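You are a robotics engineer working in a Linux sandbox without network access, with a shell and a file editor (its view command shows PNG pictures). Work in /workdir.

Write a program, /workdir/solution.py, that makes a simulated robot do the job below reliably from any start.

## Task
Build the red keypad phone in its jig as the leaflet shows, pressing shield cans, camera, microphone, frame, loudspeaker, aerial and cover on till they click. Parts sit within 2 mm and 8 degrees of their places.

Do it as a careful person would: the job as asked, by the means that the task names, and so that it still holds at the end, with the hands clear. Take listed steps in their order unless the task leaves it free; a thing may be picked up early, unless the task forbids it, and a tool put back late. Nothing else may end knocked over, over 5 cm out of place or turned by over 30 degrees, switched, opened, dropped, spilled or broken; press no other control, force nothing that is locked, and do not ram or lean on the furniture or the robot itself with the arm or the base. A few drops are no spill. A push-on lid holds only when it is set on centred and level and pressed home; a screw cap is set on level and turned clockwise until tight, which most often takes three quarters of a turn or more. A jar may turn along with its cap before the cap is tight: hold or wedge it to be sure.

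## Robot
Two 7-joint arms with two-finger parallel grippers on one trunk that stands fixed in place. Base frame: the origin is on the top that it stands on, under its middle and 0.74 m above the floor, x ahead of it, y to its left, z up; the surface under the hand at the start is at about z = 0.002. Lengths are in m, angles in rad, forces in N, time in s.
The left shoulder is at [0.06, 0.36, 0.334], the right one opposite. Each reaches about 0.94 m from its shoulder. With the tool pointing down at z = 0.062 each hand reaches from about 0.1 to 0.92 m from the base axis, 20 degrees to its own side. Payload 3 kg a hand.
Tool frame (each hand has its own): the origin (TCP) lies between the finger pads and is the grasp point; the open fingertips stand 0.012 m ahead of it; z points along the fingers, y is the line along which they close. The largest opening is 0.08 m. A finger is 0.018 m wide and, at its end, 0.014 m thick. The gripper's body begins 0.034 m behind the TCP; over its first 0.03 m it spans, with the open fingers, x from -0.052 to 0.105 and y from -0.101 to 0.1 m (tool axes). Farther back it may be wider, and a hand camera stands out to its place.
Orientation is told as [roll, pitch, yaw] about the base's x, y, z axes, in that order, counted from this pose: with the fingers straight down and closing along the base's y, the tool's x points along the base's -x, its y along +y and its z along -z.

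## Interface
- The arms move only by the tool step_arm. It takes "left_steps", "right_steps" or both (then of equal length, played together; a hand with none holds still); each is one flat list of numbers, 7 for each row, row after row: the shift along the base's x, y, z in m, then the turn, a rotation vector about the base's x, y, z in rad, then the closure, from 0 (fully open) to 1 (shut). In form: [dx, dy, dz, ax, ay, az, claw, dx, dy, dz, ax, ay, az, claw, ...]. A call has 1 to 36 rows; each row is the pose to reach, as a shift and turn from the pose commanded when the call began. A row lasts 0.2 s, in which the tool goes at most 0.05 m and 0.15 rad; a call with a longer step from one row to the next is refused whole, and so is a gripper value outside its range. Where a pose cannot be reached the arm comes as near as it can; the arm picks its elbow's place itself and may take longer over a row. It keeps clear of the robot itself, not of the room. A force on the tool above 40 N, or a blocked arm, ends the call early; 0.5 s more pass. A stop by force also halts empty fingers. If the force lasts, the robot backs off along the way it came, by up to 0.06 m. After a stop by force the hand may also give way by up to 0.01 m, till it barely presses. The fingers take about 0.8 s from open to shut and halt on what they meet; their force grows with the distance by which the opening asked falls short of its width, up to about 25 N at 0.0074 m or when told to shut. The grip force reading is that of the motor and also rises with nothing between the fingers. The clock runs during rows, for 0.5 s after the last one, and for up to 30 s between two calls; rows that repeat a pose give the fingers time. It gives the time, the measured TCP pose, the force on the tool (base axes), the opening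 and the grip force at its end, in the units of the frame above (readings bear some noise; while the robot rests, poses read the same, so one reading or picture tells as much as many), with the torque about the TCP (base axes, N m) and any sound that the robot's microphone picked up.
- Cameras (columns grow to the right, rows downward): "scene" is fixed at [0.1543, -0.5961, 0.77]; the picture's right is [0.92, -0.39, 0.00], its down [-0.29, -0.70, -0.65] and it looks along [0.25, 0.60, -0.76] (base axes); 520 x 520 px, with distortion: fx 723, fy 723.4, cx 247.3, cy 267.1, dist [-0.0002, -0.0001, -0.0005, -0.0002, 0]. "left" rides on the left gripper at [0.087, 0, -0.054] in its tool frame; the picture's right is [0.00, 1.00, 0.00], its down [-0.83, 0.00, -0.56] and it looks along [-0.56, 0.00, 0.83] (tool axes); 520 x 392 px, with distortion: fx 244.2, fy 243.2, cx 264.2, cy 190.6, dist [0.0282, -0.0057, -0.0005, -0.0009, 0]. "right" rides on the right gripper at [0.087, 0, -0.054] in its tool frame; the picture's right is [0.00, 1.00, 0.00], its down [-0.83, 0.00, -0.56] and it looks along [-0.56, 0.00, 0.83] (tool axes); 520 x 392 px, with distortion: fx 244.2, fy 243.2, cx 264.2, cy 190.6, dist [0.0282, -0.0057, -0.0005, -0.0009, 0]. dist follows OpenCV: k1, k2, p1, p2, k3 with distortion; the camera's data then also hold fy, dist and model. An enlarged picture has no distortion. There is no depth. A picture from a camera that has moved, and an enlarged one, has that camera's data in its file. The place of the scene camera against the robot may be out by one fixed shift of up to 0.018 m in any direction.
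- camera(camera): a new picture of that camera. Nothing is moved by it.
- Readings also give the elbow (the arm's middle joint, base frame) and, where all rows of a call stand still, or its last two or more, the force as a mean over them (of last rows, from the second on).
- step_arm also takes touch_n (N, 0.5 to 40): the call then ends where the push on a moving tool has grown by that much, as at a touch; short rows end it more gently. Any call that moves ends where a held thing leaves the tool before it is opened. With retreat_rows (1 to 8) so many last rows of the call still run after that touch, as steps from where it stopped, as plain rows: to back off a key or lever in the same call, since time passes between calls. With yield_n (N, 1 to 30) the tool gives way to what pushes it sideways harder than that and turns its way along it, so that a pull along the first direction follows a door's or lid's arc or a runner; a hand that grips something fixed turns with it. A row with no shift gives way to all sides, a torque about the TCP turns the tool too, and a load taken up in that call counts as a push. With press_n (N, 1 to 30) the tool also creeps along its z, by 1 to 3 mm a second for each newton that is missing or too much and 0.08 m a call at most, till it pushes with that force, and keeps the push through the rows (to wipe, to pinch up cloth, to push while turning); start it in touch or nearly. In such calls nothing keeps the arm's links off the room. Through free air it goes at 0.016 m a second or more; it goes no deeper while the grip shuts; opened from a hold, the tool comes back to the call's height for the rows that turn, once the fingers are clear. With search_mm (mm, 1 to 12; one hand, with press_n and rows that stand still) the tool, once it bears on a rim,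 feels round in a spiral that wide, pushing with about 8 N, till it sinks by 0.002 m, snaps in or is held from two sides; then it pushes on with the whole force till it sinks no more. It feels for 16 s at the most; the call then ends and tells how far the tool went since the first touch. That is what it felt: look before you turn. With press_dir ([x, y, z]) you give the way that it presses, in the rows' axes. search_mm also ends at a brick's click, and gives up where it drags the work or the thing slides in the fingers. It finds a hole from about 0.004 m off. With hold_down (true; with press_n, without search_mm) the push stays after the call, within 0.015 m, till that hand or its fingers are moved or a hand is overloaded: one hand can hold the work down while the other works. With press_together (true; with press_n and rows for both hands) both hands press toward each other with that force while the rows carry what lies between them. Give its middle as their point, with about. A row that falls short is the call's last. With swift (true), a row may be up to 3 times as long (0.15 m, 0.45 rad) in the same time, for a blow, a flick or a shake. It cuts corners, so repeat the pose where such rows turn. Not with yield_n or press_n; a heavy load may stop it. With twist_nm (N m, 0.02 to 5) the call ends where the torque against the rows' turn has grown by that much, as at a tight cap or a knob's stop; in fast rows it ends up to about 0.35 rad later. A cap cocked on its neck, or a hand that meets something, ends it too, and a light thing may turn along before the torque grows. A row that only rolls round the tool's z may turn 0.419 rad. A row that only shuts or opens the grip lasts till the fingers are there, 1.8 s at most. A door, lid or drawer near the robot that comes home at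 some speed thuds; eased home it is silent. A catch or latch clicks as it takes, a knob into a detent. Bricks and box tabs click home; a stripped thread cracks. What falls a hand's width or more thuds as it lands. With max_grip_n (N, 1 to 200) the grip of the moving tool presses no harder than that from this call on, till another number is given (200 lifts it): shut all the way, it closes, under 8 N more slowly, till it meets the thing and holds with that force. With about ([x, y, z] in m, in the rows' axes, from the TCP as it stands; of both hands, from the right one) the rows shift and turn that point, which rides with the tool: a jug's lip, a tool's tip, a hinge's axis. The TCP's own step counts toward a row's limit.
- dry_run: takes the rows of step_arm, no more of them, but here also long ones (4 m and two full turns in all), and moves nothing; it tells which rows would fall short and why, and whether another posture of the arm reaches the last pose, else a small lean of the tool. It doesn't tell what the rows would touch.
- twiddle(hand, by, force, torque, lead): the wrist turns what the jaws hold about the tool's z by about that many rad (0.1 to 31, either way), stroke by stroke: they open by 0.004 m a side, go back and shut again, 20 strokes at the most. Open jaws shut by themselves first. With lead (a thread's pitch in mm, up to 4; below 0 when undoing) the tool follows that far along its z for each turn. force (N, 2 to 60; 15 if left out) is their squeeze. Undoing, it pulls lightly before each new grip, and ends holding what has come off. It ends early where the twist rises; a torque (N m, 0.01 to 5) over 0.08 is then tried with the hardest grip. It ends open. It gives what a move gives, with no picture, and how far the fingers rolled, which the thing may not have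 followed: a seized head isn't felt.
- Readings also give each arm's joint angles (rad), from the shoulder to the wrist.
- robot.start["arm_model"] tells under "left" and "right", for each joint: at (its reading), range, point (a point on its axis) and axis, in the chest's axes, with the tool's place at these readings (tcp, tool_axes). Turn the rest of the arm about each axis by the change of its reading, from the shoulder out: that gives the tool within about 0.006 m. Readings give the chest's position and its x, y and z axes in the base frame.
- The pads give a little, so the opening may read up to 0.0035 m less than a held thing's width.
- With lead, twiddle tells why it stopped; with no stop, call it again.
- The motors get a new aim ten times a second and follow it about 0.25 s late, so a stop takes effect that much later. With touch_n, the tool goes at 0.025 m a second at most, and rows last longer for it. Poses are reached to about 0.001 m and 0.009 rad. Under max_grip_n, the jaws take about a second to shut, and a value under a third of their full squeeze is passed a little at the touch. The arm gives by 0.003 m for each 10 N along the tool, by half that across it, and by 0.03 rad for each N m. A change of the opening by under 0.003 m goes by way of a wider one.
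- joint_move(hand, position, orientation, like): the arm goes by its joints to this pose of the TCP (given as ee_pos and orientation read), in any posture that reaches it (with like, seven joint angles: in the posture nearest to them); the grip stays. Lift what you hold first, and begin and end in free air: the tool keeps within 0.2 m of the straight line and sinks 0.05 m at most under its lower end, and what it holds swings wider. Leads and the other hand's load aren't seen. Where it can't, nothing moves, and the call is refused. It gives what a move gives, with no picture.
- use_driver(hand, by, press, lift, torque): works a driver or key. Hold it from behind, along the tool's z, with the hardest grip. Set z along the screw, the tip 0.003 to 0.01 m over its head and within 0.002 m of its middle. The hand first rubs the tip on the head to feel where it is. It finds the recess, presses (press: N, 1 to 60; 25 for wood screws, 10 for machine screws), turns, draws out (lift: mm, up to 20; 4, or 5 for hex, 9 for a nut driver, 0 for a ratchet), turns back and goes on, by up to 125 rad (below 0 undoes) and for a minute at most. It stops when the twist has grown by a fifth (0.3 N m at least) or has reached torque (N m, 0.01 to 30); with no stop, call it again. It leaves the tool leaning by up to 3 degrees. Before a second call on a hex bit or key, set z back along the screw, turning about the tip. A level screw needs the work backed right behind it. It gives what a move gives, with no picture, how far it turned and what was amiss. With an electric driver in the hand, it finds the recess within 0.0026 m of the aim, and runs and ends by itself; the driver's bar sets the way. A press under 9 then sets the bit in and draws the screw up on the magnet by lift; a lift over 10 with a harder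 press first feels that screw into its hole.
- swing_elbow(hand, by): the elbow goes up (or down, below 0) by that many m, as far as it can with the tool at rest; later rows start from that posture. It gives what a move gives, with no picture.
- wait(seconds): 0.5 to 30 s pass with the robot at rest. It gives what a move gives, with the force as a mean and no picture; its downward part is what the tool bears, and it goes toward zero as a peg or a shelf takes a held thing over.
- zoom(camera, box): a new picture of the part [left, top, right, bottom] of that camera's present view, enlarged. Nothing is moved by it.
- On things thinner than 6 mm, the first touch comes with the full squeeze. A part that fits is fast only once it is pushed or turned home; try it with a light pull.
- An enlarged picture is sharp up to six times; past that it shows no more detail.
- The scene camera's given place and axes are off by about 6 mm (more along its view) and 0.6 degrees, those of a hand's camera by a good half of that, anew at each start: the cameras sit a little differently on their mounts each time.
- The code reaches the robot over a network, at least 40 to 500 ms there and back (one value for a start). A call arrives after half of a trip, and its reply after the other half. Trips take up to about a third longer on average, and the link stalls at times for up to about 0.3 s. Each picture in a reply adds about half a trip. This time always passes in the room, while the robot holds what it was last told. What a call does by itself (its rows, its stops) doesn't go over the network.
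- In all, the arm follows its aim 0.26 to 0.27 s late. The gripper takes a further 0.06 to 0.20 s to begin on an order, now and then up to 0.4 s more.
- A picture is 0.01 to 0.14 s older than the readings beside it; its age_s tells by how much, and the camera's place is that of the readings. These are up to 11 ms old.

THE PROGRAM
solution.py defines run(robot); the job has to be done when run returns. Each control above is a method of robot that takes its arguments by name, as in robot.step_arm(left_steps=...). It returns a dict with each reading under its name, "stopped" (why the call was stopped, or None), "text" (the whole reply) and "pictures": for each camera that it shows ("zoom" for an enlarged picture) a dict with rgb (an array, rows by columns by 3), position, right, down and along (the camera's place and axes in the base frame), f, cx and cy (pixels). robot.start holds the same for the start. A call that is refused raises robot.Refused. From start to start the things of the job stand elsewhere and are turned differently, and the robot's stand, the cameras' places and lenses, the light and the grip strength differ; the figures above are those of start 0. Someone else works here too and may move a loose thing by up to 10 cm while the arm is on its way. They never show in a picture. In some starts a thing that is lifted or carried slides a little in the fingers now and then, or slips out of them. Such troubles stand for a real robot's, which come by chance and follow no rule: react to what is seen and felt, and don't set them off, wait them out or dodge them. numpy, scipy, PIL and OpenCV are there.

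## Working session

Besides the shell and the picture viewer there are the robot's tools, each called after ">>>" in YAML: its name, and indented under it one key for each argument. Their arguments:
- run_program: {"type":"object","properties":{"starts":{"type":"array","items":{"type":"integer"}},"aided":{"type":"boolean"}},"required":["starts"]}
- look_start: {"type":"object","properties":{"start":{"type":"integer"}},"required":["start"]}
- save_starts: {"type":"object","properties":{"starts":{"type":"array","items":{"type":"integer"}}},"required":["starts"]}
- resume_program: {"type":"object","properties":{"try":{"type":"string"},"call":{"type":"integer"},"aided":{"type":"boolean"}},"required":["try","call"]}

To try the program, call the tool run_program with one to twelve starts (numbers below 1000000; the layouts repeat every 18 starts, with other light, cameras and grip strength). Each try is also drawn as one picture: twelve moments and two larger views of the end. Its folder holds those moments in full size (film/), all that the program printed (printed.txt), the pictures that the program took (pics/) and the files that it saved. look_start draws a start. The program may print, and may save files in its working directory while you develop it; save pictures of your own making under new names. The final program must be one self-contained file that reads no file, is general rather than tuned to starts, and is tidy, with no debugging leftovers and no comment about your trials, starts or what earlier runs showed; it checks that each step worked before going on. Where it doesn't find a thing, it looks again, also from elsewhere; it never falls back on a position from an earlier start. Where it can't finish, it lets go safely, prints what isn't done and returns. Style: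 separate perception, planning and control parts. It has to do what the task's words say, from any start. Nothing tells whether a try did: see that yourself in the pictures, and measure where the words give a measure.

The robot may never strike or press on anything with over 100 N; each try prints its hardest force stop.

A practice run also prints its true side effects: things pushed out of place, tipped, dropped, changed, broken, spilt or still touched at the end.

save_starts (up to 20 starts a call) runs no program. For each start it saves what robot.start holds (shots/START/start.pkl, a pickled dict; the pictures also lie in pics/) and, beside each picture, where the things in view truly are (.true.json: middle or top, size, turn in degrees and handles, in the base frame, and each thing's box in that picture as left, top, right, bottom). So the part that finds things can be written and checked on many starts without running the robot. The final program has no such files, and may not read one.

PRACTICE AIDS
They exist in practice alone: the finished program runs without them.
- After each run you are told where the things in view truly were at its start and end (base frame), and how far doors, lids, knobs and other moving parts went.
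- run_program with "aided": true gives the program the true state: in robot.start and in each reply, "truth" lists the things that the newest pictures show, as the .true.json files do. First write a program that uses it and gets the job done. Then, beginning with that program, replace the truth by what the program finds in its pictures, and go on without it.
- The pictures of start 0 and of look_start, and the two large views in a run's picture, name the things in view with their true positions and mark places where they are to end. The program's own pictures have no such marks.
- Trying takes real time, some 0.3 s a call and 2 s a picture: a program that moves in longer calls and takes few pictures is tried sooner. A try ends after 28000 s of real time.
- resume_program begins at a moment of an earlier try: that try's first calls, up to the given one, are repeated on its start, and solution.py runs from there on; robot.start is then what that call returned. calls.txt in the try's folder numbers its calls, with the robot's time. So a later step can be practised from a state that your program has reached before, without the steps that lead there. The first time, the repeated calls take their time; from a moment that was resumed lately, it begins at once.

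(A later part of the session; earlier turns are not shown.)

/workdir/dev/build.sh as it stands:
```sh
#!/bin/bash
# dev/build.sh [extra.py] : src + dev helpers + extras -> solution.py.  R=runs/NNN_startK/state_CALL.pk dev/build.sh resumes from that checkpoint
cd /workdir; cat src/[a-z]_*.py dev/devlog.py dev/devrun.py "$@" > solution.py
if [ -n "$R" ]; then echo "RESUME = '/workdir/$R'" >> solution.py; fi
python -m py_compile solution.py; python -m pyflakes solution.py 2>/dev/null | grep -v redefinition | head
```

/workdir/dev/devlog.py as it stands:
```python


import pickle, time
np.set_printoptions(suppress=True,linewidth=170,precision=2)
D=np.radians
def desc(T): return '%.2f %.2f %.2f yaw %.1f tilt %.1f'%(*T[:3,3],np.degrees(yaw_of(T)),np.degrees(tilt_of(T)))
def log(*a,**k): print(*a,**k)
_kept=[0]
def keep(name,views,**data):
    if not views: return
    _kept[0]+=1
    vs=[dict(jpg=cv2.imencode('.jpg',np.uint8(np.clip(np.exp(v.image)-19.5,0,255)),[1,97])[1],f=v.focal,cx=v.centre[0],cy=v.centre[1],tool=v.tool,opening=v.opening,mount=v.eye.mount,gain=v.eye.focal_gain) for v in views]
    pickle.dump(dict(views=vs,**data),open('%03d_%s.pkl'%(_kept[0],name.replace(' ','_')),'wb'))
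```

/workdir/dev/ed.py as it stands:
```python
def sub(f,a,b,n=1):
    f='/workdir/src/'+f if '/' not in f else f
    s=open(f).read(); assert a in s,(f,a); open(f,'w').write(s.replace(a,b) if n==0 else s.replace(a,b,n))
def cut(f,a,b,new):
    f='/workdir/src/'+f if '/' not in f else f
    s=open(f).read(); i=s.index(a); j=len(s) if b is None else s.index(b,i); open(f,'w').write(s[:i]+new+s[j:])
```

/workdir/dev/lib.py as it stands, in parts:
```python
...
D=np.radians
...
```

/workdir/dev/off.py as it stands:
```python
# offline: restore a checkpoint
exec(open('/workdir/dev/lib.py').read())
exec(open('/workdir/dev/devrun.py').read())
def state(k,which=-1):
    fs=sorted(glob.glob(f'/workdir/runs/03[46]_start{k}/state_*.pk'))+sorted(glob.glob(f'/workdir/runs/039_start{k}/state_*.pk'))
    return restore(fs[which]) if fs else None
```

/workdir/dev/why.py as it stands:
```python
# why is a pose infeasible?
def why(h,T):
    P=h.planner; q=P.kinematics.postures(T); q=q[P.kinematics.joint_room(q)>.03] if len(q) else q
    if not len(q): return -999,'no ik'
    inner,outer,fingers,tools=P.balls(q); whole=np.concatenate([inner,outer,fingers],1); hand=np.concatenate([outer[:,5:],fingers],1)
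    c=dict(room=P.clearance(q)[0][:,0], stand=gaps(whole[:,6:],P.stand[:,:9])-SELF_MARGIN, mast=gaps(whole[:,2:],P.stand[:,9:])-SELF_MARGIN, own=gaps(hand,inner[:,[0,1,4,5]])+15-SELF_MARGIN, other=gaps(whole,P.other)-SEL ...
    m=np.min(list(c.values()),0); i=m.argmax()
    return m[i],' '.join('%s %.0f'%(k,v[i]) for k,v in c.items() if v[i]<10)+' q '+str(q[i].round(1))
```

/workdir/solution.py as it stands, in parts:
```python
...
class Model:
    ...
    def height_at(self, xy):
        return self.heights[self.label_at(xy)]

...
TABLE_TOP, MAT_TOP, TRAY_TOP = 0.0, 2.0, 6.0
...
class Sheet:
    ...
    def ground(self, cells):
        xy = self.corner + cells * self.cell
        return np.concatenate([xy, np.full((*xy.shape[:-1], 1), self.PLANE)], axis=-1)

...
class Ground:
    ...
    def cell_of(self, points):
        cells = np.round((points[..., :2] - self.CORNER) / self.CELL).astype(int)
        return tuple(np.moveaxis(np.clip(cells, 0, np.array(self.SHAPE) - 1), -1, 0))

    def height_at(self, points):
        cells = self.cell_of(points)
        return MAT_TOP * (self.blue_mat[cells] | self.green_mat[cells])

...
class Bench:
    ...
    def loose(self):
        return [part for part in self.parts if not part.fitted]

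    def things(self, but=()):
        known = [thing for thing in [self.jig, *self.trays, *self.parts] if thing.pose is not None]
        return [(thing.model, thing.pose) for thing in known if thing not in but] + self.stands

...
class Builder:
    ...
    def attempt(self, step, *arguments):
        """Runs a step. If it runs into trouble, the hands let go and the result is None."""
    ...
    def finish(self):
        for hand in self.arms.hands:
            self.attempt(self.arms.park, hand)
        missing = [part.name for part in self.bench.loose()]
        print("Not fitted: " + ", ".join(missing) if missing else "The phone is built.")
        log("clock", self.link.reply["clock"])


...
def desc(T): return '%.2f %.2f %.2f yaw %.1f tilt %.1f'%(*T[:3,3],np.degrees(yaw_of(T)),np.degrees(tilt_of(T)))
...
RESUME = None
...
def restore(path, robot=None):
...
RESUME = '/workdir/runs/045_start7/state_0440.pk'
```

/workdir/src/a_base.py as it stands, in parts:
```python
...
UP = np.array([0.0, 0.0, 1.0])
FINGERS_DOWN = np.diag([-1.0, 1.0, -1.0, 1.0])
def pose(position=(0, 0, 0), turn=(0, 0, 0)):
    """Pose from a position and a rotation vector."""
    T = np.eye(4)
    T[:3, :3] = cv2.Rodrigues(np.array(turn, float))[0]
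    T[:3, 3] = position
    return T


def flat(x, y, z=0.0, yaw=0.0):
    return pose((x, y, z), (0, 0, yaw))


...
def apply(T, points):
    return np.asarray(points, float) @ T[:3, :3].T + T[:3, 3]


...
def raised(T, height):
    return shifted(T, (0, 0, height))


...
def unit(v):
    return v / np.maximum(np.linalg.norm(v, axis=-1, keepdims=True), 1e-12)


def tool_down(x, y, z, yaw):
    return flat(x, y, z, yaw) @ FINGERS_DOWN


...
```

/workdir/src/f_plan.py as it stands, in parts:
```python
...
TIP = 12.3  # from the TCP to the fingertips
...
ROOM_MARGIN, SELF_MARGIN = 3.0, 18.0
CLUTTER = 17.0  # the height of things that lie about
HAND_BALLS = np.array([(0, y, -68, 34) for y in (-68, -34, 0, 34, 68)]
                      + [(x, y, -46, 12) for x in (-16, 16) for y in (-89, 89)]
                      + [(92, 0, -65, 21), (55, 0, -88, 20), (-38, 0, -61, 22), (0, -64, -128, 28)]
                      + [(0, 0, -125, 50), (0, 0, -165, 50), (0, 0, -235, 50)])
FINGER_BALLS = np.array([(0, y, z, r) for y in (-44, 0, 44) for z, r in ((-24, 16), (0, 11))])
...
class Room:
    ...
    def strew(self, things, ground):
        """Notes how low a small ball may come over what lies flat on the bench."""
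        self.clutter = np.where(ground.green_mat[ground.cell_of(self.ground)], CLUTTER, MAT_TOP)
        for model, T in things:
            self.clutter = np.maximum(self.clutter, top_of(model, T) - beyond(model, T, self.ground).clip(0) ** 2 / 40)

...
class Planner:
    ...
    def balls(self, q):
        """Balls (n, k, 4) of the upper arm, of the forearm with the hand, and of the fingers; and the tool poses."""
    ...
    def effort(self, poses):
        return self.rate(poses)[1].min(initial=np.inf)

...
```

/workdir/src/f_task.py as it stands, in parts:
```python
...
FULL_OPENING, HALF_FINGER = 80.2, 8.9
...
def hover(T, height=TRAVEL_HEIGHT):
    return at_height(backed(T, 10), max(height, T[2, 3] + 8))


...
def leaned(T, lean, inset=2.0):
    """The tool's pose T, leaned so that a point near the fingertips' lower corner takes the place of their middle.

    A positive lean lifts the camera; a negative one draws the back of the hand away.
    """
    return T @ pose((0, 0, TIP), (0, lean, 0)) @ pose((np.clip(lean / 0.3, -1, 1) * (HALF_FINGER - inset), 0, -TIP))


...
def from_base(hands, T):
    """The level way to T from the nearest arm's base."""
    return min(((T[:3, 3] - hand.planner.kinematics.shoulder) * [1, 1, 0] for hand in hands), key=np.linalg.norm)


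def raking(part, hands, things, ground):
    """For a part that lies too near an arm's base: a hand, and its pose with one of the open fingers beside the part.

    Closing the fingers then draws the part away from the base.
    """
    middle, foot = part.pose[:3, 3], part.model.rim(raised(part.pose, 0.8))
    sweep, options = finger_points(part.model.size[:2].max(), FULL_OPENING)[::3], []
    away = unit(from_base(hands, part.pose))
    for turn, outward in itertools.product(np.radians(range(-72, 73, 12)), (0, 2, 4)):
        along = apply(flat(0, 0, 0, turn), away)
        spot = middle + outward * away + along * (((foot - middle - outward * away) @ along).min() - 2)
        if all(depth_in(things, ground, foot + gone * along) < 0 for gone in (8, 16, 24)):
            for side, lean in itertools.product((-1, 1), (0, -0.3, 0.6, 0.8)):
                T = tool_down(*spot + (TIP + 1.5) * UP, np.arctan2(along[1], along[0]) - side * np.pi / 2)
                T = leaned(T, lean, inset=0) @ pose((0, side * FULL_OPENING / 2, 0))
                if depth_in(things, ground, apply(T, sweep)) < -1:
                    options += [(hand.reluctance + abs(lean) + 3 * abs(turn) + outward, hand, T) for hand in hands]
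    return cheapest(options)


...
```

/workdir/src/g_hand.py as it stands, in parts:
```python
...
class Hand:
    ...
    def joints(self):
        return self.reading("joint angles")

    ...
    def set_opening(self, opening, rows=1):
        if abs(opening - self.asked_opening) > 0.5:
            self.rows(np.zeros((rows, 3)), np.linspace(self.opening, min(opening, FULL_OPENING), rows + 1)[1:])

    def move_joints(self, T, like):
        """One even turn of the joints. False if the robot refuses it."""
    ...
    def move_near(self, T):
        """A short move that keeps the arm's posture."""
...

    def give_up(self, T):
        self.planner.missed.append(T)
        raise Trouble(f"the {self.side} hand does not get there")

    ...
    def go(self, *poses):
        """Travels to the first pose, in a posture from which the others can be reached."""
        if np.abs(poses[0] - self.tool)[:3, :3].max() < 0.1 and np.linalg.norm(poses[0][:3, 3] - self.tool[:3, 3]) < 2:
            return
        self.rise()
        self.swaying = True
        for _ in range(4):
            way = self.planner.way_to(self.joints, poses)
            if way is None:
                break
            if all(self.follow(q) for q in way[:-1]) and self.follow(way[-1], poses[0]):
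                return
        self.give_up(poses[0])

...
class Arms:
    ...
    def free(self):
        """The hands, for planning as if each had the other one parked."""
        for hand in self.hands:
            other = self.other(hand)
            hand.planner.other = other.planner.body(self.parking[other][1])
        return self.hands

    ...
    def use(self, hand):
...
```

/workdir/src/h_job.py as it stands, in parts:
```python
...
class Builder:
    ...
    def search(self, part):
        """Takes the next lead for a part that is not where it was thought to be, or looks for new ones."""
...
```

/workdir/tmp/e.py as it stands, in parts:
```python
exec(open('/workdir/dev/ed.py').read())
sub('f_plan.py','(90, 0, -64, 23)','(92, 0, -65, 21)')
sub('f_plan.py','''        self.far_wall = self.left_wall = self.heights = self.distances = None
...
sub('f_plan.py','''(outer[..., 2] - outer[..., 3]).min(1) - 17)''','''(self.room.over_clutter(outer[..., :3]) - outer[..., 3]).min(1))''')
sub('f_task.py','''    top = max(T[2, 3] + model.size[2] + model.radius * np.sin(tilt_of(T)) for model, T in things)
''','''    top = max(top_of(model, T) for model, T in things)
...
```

```bash
cd /workdir && uniq -c runs/048_start7/printed.txt | cut -c1-330 | head -70
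```

```text
      1 left hand would fall short: row 16, 17, 18, 19, 20, 21, 22, 23, 24, 25, 26, 27, 28, 29, 30, 31, 32, 33, 34, 35, 36 (row 16: the arm would meet the robot's body; short by 0.003 m and 0.0 rad; no clear posture reaches the last pose from here)
      1 left -48 0.7 mine 120 [ 1.3  0.2 -0.5  3.   0.8  0.8 -0.2] | row 16, 17, 18, 19, 20, 21, 22, 23, 24, 25, 26, 27, 28, 29, 30, 31, 32, 33, 34, 35, 36 (row 16: the arm would meet the robot's body; short by 0.003 m and 0.0 rad; no clear posture reaches the last pos
      1 left -60 0.7 mine 124 [ 1.3  0.2 -0.4  3.   0.7  0.7 -0.2] | row 12, 13, 14, 15, 16, 17, 18, 19, 20, 21, 22, 23, 24, 25, 26, 27, 28, 29, 30, 31, 32, 33, 34, 35, 36 (row 12: the arm would meet the robot's body; short by 0.004 m and 0.0 rad; no clear posture reac
      1 left -72 0.7 mine 132 [ 1.1  0.2 -0.2  3.   0.5  0.7 -0.1] | row 3, 4, 5, 6, 7, 8, 9, 10, 11, 12, 13, 14, 15, 16, 17, 18, 19, 20, 21, 22, 23, 24, 25, 26, 27, 28, 29, 30, 31, 32, 33, 34, 35, 36 (row 3: the arm would meet the robot's body; short by 0.004 m and 0.
      1 left -48 0.8 mine 118 [ 1.1  0.3 -0.4  2.9  0.7  0.8 -0.1] | row 19, 20, 21, 22, 23, 24, 25, 26, 27, 28, 29, 30, 31, 32, 33, 34, 35, 36 (row 19: the arm would meet the robot's body; short by 0.003 m and 0.0 rad; no clear posture reaches the last pose from here)
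      1 left -60 0.8 mine 115 [ 1.1  0.3 -0.4  2.9  0.6  0.8 -0.1] | row 20, 21, 22, 23, 24, 25, 26, 27, 28, 29, 30, 31, 32, 33, 34, 35, 36 (row 20: the arm would meet the robot's body; short by 0.004 m and 0.0 rad; no clear posture reaches the last pose from here)
      1 left -72 0.8 mine 121 [ 1.1  0.3 -0.3  2.9  0.5  0.8 -0.1] | row 14, 15, 16, 17, 18, 19, 20, 21, 22, 23, 24, 25, 26, 27, 28, 29, 30, 31, 32, 33, 34, 35, 36 (row 14: the arm would meet the robot's body; short by 0.004 m and 0.0 rad; no clear posture reaches the 
      1 left -48 0.87 mine 135 [ 1.   0.3 -0.4  2.9  0.7  0.9 -0.1] | row 22, 23, 24, 25, 26, 27, 28, 29, 30, 31, 32, 33, 34, 35, 36 (row 22: the arm would meet the robot's body; short by 0.004 m and 0.0 rad; no clear posture reaches the last pose from here)
      1 left -60 0.87 mine 135 [ 1.1  0.3 -0.3  2.8  0.6  0.9 -0.1] | row 26, 27, 28, 29, 30, 31, 32, 33, 34, 35, 36 (row 26: the arm would meet the robot's body; short by 0.003 m and 0.0 rad; no clear posture reaches the last pose from here; it does with the tool turne
      1 left -72 0.87 mine 113 [ 1.1  0.3 -0.3  2.8  0.4  0.9 -0.1] | row 21, 22, 23, 24, 25, 26, 27, 28, 29, 30, 31, 32, 33, 34, 35, 36 (row 21: the arm would meet the robot's body; short by 0.003 m and 0.0 rad; no clear posture reaches the last pose from here; it does
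      1 left 48 0.7 mine 120 [ 0.4  0.2  0.4  3.  -0.8  0.7  0.2] | row 16, 17, 18, 19, 20, 21, 22, 23, 24, 25, 26, 27, 28, 29, 30, 31, 32, 33, 34, 35, 36 (row 16: the arm would meet the robot's body; short by 0.003 m and 0.0 rad; no clear posture reaches the last pos
      1 refused  it found no way there; nothing moved
      1 left 60 0.7 mine 124 [ 0.3  0.2  0.4  3.  -0.7  0.7  0.2] | row 12, 13, 14, 15, 16, 17, 18, 19, 20, 21, 22, 23, 24, 25, 26, 27, 28, 29, 30, 31, 32, 33, 34, 35, 36 (row 12: the arm would meet the robot's body; short by 0.004 m and 0.0 rad; no clear posture reac
      1 left 72 0.7 mine 132 [ 0.5  0.2  0.3  3.  -0.5  0.7  0.1] | row 3, 4, 5, 6, 7, 8, 9, 10, 11, 12, 13, 14, 15, 16, 17, 18, 19, 20, 21, 22, 23, 24, 25, 26, 27, 28, 29, 30, 31, 32, 33, 34, 35, 36 (row 3: the arm would meet the robot's body; short by 0.003 m and 0.
      1 left 48 0.8 mine 118 [ 0.5  0.3  0.4  2.9 -0.8  0.9  0.2] | row 19, 20, 21, 22, 23, 24, 25, 26, 27, 28, 29, 30, 31, 32, 33, 34, 35, 36 (row 19: the arm would meet the robot's body; short by 0.003 m and 0.0 rad; no clear posture reaches the last pose from here)
      1 left 60 0.8 mine 115 [ 0.4  0.3  0.4  2.9 -0.6  0.8  0.2] | row 20, 21, 22, 23, 24, 25, 26, 27, 28, 29, 30, 31, 32, 33, 34, 35, 36 (row 20: the arm would meet the robot's body; short by 0.004 m and 0.0 rad; no clear posture reaches the last pose from here)
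      1 left 72 0.8 mine 121 [ 0.5  0.3  0.3  2.9 -0.4  0.8  0.1] | row 14, 15, 16, 17, 18, 19, 20, 21, 22, 23, 24, 25, 26, 27, 28, 29, 30, 31, 32, 33, 34, 35, 36 (row 14: the arm would meet the robot's body; short by 0.004 m and 0.0 rad; no clear posture reaches the 
      1 left 48 0.87 mine 117 [ 0.5  0.3  0.4  2.9 -0.7  0.9  0.1] | row 21, 22, 23, 24, 25, 26, 27, 28, 29, 30, 31, 32, 33, 34, 35, 36 (row 21: the arm would meet the robot's body; short by 0.003 m and 0.0 rad; no clear posture reaches the last pose from here)
      1 left 60 0.87 mine 113 [ 0.4  0.3  0.4  2.8 -0.6  0.9  0.2] | row 26, 27, 28, 29, 30, 31, 32, 33, 34, 35, 36 (row 26: the arm would meet the robot's body; short by 0.003 m and 0.0 rad; no clear posture reaches the last pose from here; it does with the tool turne
      1 left 72 0.87 mine 113 [ 0.5  0.3  0.3  2.8 -0.4  0.9  0.1] | row 21, 22, 23, 24, 25, 26, 27, 28, 29, 30, 31, 32, 33, 34, 35, 36 (row 21: the arm would meet the robot's body; short by 0.003 m and 0.0 rad; no clear posture reaches the last pose from here; it does
      1 right -48 0.7 mine 132 [1.1 0.8 0.1 1.8 0.7 0.9 0.7] | row 16, 17, 18, 19, 20, 21, 22, 23, 24, 25, 26, 27, 28, 29, 30, 31, 32, 33, 34, 35, 36 (row 16: the arm would meet the robot's body; short by 0.003 m and 0.0 rad; no clear posture reaches the last pos
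      1 right -60 0.7 mine 134 [1.3 0.7 0.  1.9 1.  0.9 0.7] | row 12, 13, 14, 15, 16, 17, 18, 19, 20, 21, 22, 23, 24, 25, 26, 27, 28, 29, 30, 31, 32, 33, 34, 35, 36 (row 12: the arm would meet the robot's body; short by 0.004 m and 0.0 rad; no clear posture reac
      1 right -72 0.7 the right hand does not get there
      1 right -48 0.8 mine 128 [1.1 0.8 0.1 1.7 0.8 1.  0.7] | row 19, 20, 21, 22, 23, 24, 25, 26, 27, 28, 29, 30, 31, 32, 33, 34, 35, 36 (row 19: the arm would meet the robot's body; short by 0.003 m and 0.0 rad; no clear posture reaches the last pose from here)
      1 right -60 0.8 the right hand does not get there
      1 right -72 0.8 mine 132 [1.2 0.7 0.1 1.9 1.3 0.8 0.7] | row 14, 15, 16, 17, 18, 19, 20, 21, 22, 23, 24, 25, 26, 27, 28, 29, 30, 31, 32, 33, 34, 35, 36 (row 14: the arm would meet the robot's body; short by 0.004 m and 0.0 rad; no clear posture reaches the 
      1 right -48 0.87 mine 135 [1.2 0.8 0.  1.7 0.9 1.1 0.6] | row 22, 23, 24, 25, 26, 27, 28, 29, 30, 31, 32, 33, 34, 35, 36 (row 22: the arm would meet the robot's body; short by 0.004 m and 0.0 rad; no clear posture reaches the last pose from here)
      1 right -60 0.87 the right hand does not get there
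      1 right -72 0.87 mine 124 [1.2 0.7 0.  1.9 1.3 0.9 0.6] | row 21, 22, 23, 24, 25, 26, 27, 28, 29, 30, 31, 32, 33, 34, 35, 36 (row 21: the arm would meet the robot's body; short by 0.003 m and 0.0 rad; no clear posture reaches the last pose from here; it does
      1 Not fitted: large shield can, microphone, camera, inner frame, aerial, vibration motor, loudspeaker, SIM card, torch, earphone jack, battery, back cover
      1 clock 647.0
```

```bash
cd /workdir && cat > tmp/t9.py <<'E'
exec(open('/workdir/dev/off.py').read())
away = unit(np.array([142.06 - 60, 275.84 - 360, 0]))
def tool(r, turn, lean):
    along = apply(flat(0, 0, 0, D(turn)), away); side = np.sign(turn)
    spot = np.array([60, 360, 0]) + r * away - 15 * along
    T = tool_down(*spot + (TIP + 4) * UP, np.arctan2(along[1], along[0]) - side * np.pi / 2)
    return leaned(T, lean, inset=0) @ pose((0, side * FULL_OPENING / 2, 0))
data=[(.7,48,123.5),(.7,60,127.5),(.7,72,136.5),(.8,48,120.5),(.8,60,119.5),(.8,72,125.5),(.87,48,118),(.87,60,113.5),(.87,72,118.5)]
Ts=[tool(r,t,l) for l,t,r in data]
Ts.append(flat(*(np.array([60,360,0])+138*away)[:2],15,np.arctan2(away[1],away[0]))@pose(turn=(0,D(45),0))@FINGERS_DOWN)
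stand=np.array([(60,360,334-d,80 if d>=200 else 58) for d in range(0,330,40)])
def gap(balls): return np.array([(np.linalg.norm(apply(T,balls[:,:3])[:,None]-stand[:,:3],axis=-1)-balls[:,3:]-stand[:,3]).min()-SELF_MARGIN for T in Ts])
print(gap(HAND_BALLS),gap(FINGER_BALLS))
for extra in ([(95,11,-52,9),(95,-11,-52,9)],[(95,13,-55,11),(95,-13,-55,11)],[(96,12,-56,13),(96,-12,-56,13)],[(94,0,-63,22)]):
    print(extra,gap(np.vstack([HAND_BALLS,FINGER_BALLS,extra])))
E
python tmp/t9.py
```

```text
[2.38 2.76 3.7  5.56 3.77 3.55 7.35 4.41 4.32 0.18] [ 3.78 11.32 24.09  2.04  4.81 14.69  0.43 -0.14  8.8  29.  ]
[(95, 11, -52, 9), (95, -11, -52, 9)] [ 2.38  0.2   1.55  2.04  0.39  0.6   0.43 -0.14  0.94  0.18]
[(95, 13, -55, 11), (95, -13, -55, 11)] [ 1.49 -2.19 -0.09  2.04 -1.59 -0.67  0.43 -1.12 -0.09  0.18]
[(96, 12, -56, 13), (96, -12, -56, 13)] [ 0.15 -3.7  -1.83  2.04 -3.   -2.28  0.43 -2.48 -1.61 -0.03]
[(94, 0, -63, 22)] [ 2.38 -0.13  0.37  2.04  0.74  0.14  0.43 -0.14  0.88 -3.65]
```

```bash
cd /workdir && python - <<'E'
exec(open('dev/ed.py').read())
sub('f_plan.py',"+ [(92, 0, -65, 21), (55, 0, -88, 20), (-38, 0, -61, 22), (0, -64, -128, 28)]",
 "+ [(92, 0, -65, 21), (95, 11, -52, 9), (95, -11, -52, 9), (55, 0, -88, 20)]\n                      + [(-38, 0, -61, 22), (0, -64, -128, 28)]")
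sub('f_plan.py',"self.clutter = np.where(ground.green_mat[ground.cell_of(self.ground)], CLUTTER, MAT_TOP)","self.clutter = np.where(ground.green_mat[ground.cell_of(self.ground)], CLUTTER, ground.height_at(self.ground))")
sub('f_task.py',"(0, -0.3, 0.6, 0.8)):","(0, -0.3, 0.6, 0.8, 0.86)):")
sub('g_hand.py',"""    def give_up(self, T):
        self.planner.missed.append(T)
""","""    def give_up(self, *poses):
        self.planner.missed += poses
""")
sub('g_hand.py',"self.give_up(poses[0])","self.give_up(*poses)")
E
cat > tmp/t9.py <<'E'
exec(open('/workdir/dev/off.py').read()); exec(open('/workdir/dev/why.py').read())
b=restore('runs/045_start7/state_0440.pk')
p=b.bench.loose()[0]; hands=b.arms.free()
for xy in ((142.06,275.84),(155,270),(160,260)):
    p.pose=flat(*xy,0,D(-143.4)); things=b.bench.things(but=[p]); b.room.strew(things,b.bench.ground)
    t=time.time(); c=raking(p,hands,things,b.bench.ground); print(np.linalg.norm(from_base(hands,p.pose)),c and (c[0].side,desc(c[1]@FINGERS_DOWN),why(*c),c[0].planner.effort([c[1]]),c[0].planner.effort([hover(c[1]),c[1]])),time.time()-t)
E
python tmp/t9.py; R=runs/045_start7/state_0440.pk dev/build.sh; cat >> solution.py <<'E'
def run(robot):
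    b = restore(RESUME, robot); p = b.bench.loose()[0]
    for _ in range(6):
        if b.attempt(b.install, p) or p.placed: break
    b.finish()
E
```

```text
117.66079813502638 ('left', '139.22 252.62 16.27 yaw -15.6 tilt 49.3', (np.float64(2.2977750183399586), 'room 2 stand 3 q [-0.7 -1.6  2.   2.8  1.5  2.1 -0.7]'), np.float64(10.709251764744787), np.float64(9.124022130844104)) 3.7178971767425537
130.98756065157923 ('left', '157.07 246.51 16.45 yaw -1.4 tilt 45.8', (np.float64(1.9085056324989793), 'room 2 q [ 1.7 -1.5 -2.2  2.8 -1.3  1.5  1.3]'), np.float64(5.759329531636976), np.float64(5.851619541668364)) 2.7219936847686768
141.54031410652715 ('left', '151.69 237.83 16.45 yaw -26.9 tilt 45.8', (np.float64(3.2101074865783232), 'room 3 q [-0.6 -1.6  2.   2.8  1.5  2.1 -0.8]'), np.float64(4.151961043695456), np.float64(3.8664973476398625)) 2.692751884460449
```

>>> resume_program:
  try: "045_start7"
  call: 440
  aided: true

```text
start 7: the program ran to its end; ended at 777 s after 158 calls; force stops 0; side effects: none; picture: runs/049_start7/film.png
truly, at the start (base frame, m): front shell middle [0.423, 0.701, 0.006], turned 90.0 degrees; display middle [0.205, 0.594, 0.015], turned -120.0 degrees; earpiece middle [0.364, 0.31, 0.015], turned -100.0 degrees; circuit board middle [0.241, 0.668, 0.015], turned -114.0 degrees; vibration motor middle [0.303, 0.227, 0.015], turned -100.0 degrees; earphone jack middle [0.295, 0.184, 0.016], turned -100.0 degrees; torch module middle [0.272, 0.328, 0.016], turned -100.0 degrees; sim card middle [0.25, 0.204, 0.013], turned -100.0 degrees; phone battery middle [0.438, 0.218, 0.006], turned 12.0 degrees; large shield can middle [0.142, 0.276, 0.001], turned 36.0 degrees; small shield can middle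 [0.348, 0.217, 0.012], turned -100.0 degrees; phone camera middle [0.341, 0.176, 0.016], turned -100.0 degrees; microphone middle [0.319, 0.322, 0.014], turned -100.0 degrees; inner frame middle [0.382, 0.562, 0.005], turned 15.0 degrees; round loudspeaker middle [0.311, 0.276, 0.016], turned -100.0 degrees; aerial middle [0.261, 0.267, 0.015], turned -100.0 degrees
truly, at the end (base frame, m): front shell middle [0.431, 0.503, 0.012], turned -26.0 degrees; keypad middle [0.276, 0.42, 0.014], turned -90.0 degrees; circuit board middle [0.315, 0.419, 0.018], turned -90.0 degrees; vibration motor middle [0.303, 0.227, 0.015], turned -100.0 degrees; earphone jack middle [0.295, 0.184, 0.016], turned -100.0 degrees; torch module middle [0.272, 0.328, 0.016], turned -100.0 degrees; sim card middle [0.25, 0.204, 0.013], turned -100.0 degrees; phone battery middle [0.438, 0.218, 0.006], turned 12.0 degrees; large shield can middle [0.129, 0.262, 0.001], turned 36.0 degrees; small shield can middle [0.344, 0.406, 0.02], turned -90.0 degrees; phone camera middle [0.341, 0.176, 0.016], turned -100.0 degrees; inner frame middle [0.382, 0.562, 0.005], turned 15.0 degrees; round loudspeaker middle [0.311, 0.276, 0.016], turned -100.0 degrees; aerial middle [0.261, 0.267, 0.015], turned -100.0 degrees; back cover middle [0.454, 0.362, 0.008], turned 0.0 degrees; focus bracket middle [0.36, -0.456, 0.025], turned -84.0 degrees
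0 yaw -179.7 tilt 0.0
   found 141.92 275.91 -0.40 yaw -143.4 tilt 0.2 sup 0.84 like 1.00
  rake ('left', '139.40 252.28 16.27 yaw -15.7 tilt 49.3')
refused
refused
refused
refused
refused
refused
refused
refused
refused
refused
refused
refused
refused
refused
refused
refused
the left hand does not get there
 -- try large shield can true [142 276   1] yaw 36.0 tilt 0 call 463 real 45
  plan large shield can 142.25 275.49 -0.00 yaw -143.4 tilt 0.0 aside None
   steep 0.55 ['0.55', '0.04'] -0.22 -0.44 0.00 yaw -0.1 tilt 0.0
   found 142.18 275.95 0.03 yaw -143.5 tilt 0.1 sup 0.84 like 1.00
  rake ('left', '145.67 252.37 16.27 yaw -3.5 tilt 49.3')
refused
refused
refused
refused
refused
refused
refused
refused
refused
refused
refused
refused
refused
refused
refused
refused
the left hand does not get there
 -- try large shield can true [142 276   1] yaw 36.0 tilt 0 call 493 real 88
  plan large shield can 142.12 275.97 -0.00 yaw -143.4 tilt 0.0 aside None
   steep 0.54 ['0.53'] -0.12 -0.07 0.00 yaw -0.1 tilt 0.0
   found 142.28 275.99 0.32 yaw -143.5 tilt 0.1 sup 0.82 like 1.00
  rake ('left', '137.50 252.00 16.27 yaw -27.5 tilt 49.3')
    touch z 2.40 F 2.7
 -- try large shield can true [129 262   1] yaw 36.0 tilt 0 call 512 real 120
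  plan large shield can 131.48 256.24 -0.03 yaw -143.4 tilt 0.0 aside ('left', 0, 'cost 24.7 open 30 turn 0', '-0.00 5.81 15.29 yaw -90.0 tilt 26.0')
refused
the left hand does not get there
 -- try large shield can true [129 262   1] yaw 36.0 tilt 0 call 515 real 130
  plan large shield can 131.48 256.24 -0.03 yaw -143.4 tilt 0.0 aside ('left', 0, 'cost 24.7 open 30 turn 0', '-0.00 5.81 15.29 yaw -90.0 tilt 26.0')
refused
the left hand does not get there
 -- try large shield can true [129 262   1] yaw 36.0 tilt 0 call 517 real 140
  plan large shield can 131.48 256.24 -0.03 yaw -143.4 tilt 0.0 aside ('left', 0, 'cost 24.7 open 30 turn 0', '-0.00 5.81 15.29 yaw -90.0 tilt 26.0')
refused
refused
refused
refused
refused
   steep 0.03 ['0.56', '0.04'] -1.72 -6.26 0.00 yaw -180.0 tilt 0.0
   found 128.79 262.43 -0.59 yaw -143.4 tilt 0.3 sup 0.75 like 0.99
  rake ('left', '152.60 260.36 16.27 yaw -84.8 tilt 49.3')
refused
refused
refused
refused
refused
refused
refused
refused
refused
refused
refused
refused
refused
refused
refused
refused
the left hand does not get there
Not fitted: large shield can, microphone, camera, inner frame, aerial, vibration motor, loudspeaker, SIM card, torch, earphone jack, battery, back cover
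clock 776.7
```

```bash
cd /workdir && cat > dev/x1.py <<'E'
import re
def run(robot):
    b = restore(RESUME, robot); bench = b.bench
    p = bench.loose()[0]; p.pose = flat(142.06, 275.84, 0, D(-143.4))
    things = bench.things(but=[p]); b.room.strew(things, bench.ground)
    away = unit(np.array([142.06 - 60, 275.84 - 360, 0]))
    def tool(r, turn, lean):
        along = apply(flat(0, 0, 0, D(turn)), away); side = np.sign(turn)
        spot = np.array([60, 360, 0]) + r * away - 15 * along
        T = tool_down(*spot + (TIP + 3) * UP, np.arctan2(along[1], along[0]) - side * np.pi / 2)
        return leaned(T, lean, inset=0) @ pose((0, side * FULL_OPENING / 2, 0))
    hand = b.arms.use(b.arms.hands[0]); hand.set_opening(FULL_OPENING)
    for turn, lean, h in ((60, .86, 3), (60, .86, 20), (60, .86, 40), (60, .86, 80), (72, .86, 3), (72, .86, 40), (90, .77, 3), (90, .77, 40)):
        r0 = 140 if turn < 80 else 165
        T = raised(tool(r0, turn, lean), h)
        hand.go(T)
        rows = np.array([[*(-away * (5 + k)) / 1000, 0, 0, 0, 0] for k in range(36)])
        text = str(robot.dry_run(left_steps=rows.ravel().tolist()).get('left hand would fall short'))
        m = re.search(r'\(row (\d+)', text); last = r0
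        for r in range(r0 - 6, 104, -2):
            if not hand.move_joints(raised(tool(r, turn, lean), h), hand.joints): break
            last = r
        mine = next((r_ for r_ in range(r0, 95, -1) if hand.planner.effort([raised(tool(r_, turn, lean), h)]) == np.inf), None)
        log(turn, lean, h, 'step_arm', m and r0 - .5 - int(m.group(1)), 'joint_move', last, 'mine', mine + 1, hand.joints.round(1))
        hand.move_near(T)
    b.finish()
E
R=runs/045_start7/state_0440.pk dev/build.sh dev/x1.py
```

```text
(no output)
```

>>> resume_program:
  try: "045_start7"
  call: 440
  aided: true

```text
start 7: the program crashed; ended at 602 s after 66 calls; force stops 0; side effects: none; picture: runs/050_start7/film.png
truly, at the start (base frame, m): front shell middle [0.423, 0.701, 0.006], turned 90.0 degrees; display middle [0.205, 0.594, 0.015], turned -120.0 degrees; earpiece middle [0.364, 0.31, 0.015], turned -100.0 degrees; circuit board middle [0.241, 0.668, 0.015], turned -114.0 degrees; vibration motor middle [0.303, 0.227, 0.015], turned -100.0 degrees; earphone jack middle [0.295, 0.184, 0.016], turned -100.0 degrees; torch module middle [0.272, 0.328, 0.016], turned -100.0 degrees; sim card middle [0.25, 0.204, 0.013], turned -100.0 degrees; phone battery middle [0.438, 0.218, 0.006], turned 12.0 degrees; large shield can middle [0.142, 0.276, 0.001], turned 36.0 degrees; small shield can middle [0.348, 0.217, 0.012], turned -100.0 degrees; phone camera middle [0.341, 0.176, 0.016], turned -100.0 degrees; microphone middle [0.319, 0.322, 0.014], turned -100.0 degrees; inner frame middle [0.382, 0.562, 0.005], turned 15.0 degrees; round loudspeaker middle [0.311, 0.276, 0.016], turned -100.0 degrees; aerial middle [0.261, 0.267, 0.015], turned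 -100.0 degrees
truly, at the end (base frame, m): front shell middle [0.431, 0.503, 0.012], turned -26.0 degrees; keypad middle [0.276, 0.42, 0.014], turned -90.0 degrees; circuit board middle [0.315, 0.419, 0.018], turned -90.0 degrees; phone battery middle [0.438, 0.218, 0.006], turned 12.0 degrees; large shield can middle [0.142, 0.276, 0.001], turned 36.0 degrees; small shield can middle [0.344, 0.406, 0.02], turned -90.0 degrees; inner frame middle [0.382, 0.562, 0.005], turned 15.0 degrees; back cover middle [0.454, 0.362, 0.008], turned 0.0 degrees; small parts mat middle [0.307, 0.253, 0.008], turned -100.0 degrees; stage plate middle [0.275, 0.05, 0.006], turned -90.0 degrees; clamp knob middle [0.365, 0.05, 0.014], turned -90.0 degrees; gooseneck light middle [0.275, -0.053, 0.048], turned -90.0 degrees; ribbed parts mat middle [0.205, 0.594, 0.007], turned -116.0 degrees; peg rack middle [0.335, -0.045, 0.013], turned -90.0 degrees; gooseneck light middle [0.335, -0.053, 0.048], turned -90.0 degrees; pillar middle [0.395, -0.045, 0.086], turned -90.0 degrees
refused
60 0.86 3 step_arm 114.5 joint_move 116 mine 114 [ 0.5  0.3  0.4  2.9 -0.6  0.9  0.2]
refused
60 0.86 20 step_arm 127.5 joint_move 128 mine 114 [ 0.4  0.3  0.4  2.9 -0.5  0.9  0.1]
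refused
60 0.86 40 step_arm 127.5 joint_move 128 mine 114 [ 0.3  0.2  0.6  2.9 -0.5  1.   0.1]
refused
60 0.86 80 step_arm 127.5 joint_move 128 mine 114 [ 0.6 -0.1  0.3  3.  -0.3  1.1 -0.1]
refused
72 0.86 3 step_arm 119.5 joint_move 120 mine 119 [ 0.6  0.3  0.2  2.9 -0.4  0.8  0.1]
refused
72 0.86 40 step_arm 122.5 joint_move 122 mine 115 [ 0.3  0.1  0.5  3.  -0.4  0.9  0.1]
Traceback (most recent call last):
  File "solution.py", line 2660, in run
    hand.go(T)
    ~~~~~~~^^^
  File "solution.py", line 1997, in go
    self.give_up(*poses)
    ~~~~~~~~~~~~^^^^^^^^
  File "solution.py", line 1971, in give_up
    raise Trouble(f"the {self.side} hand does not get there")
<run_path>.Trouble: the left hand does not get there
```

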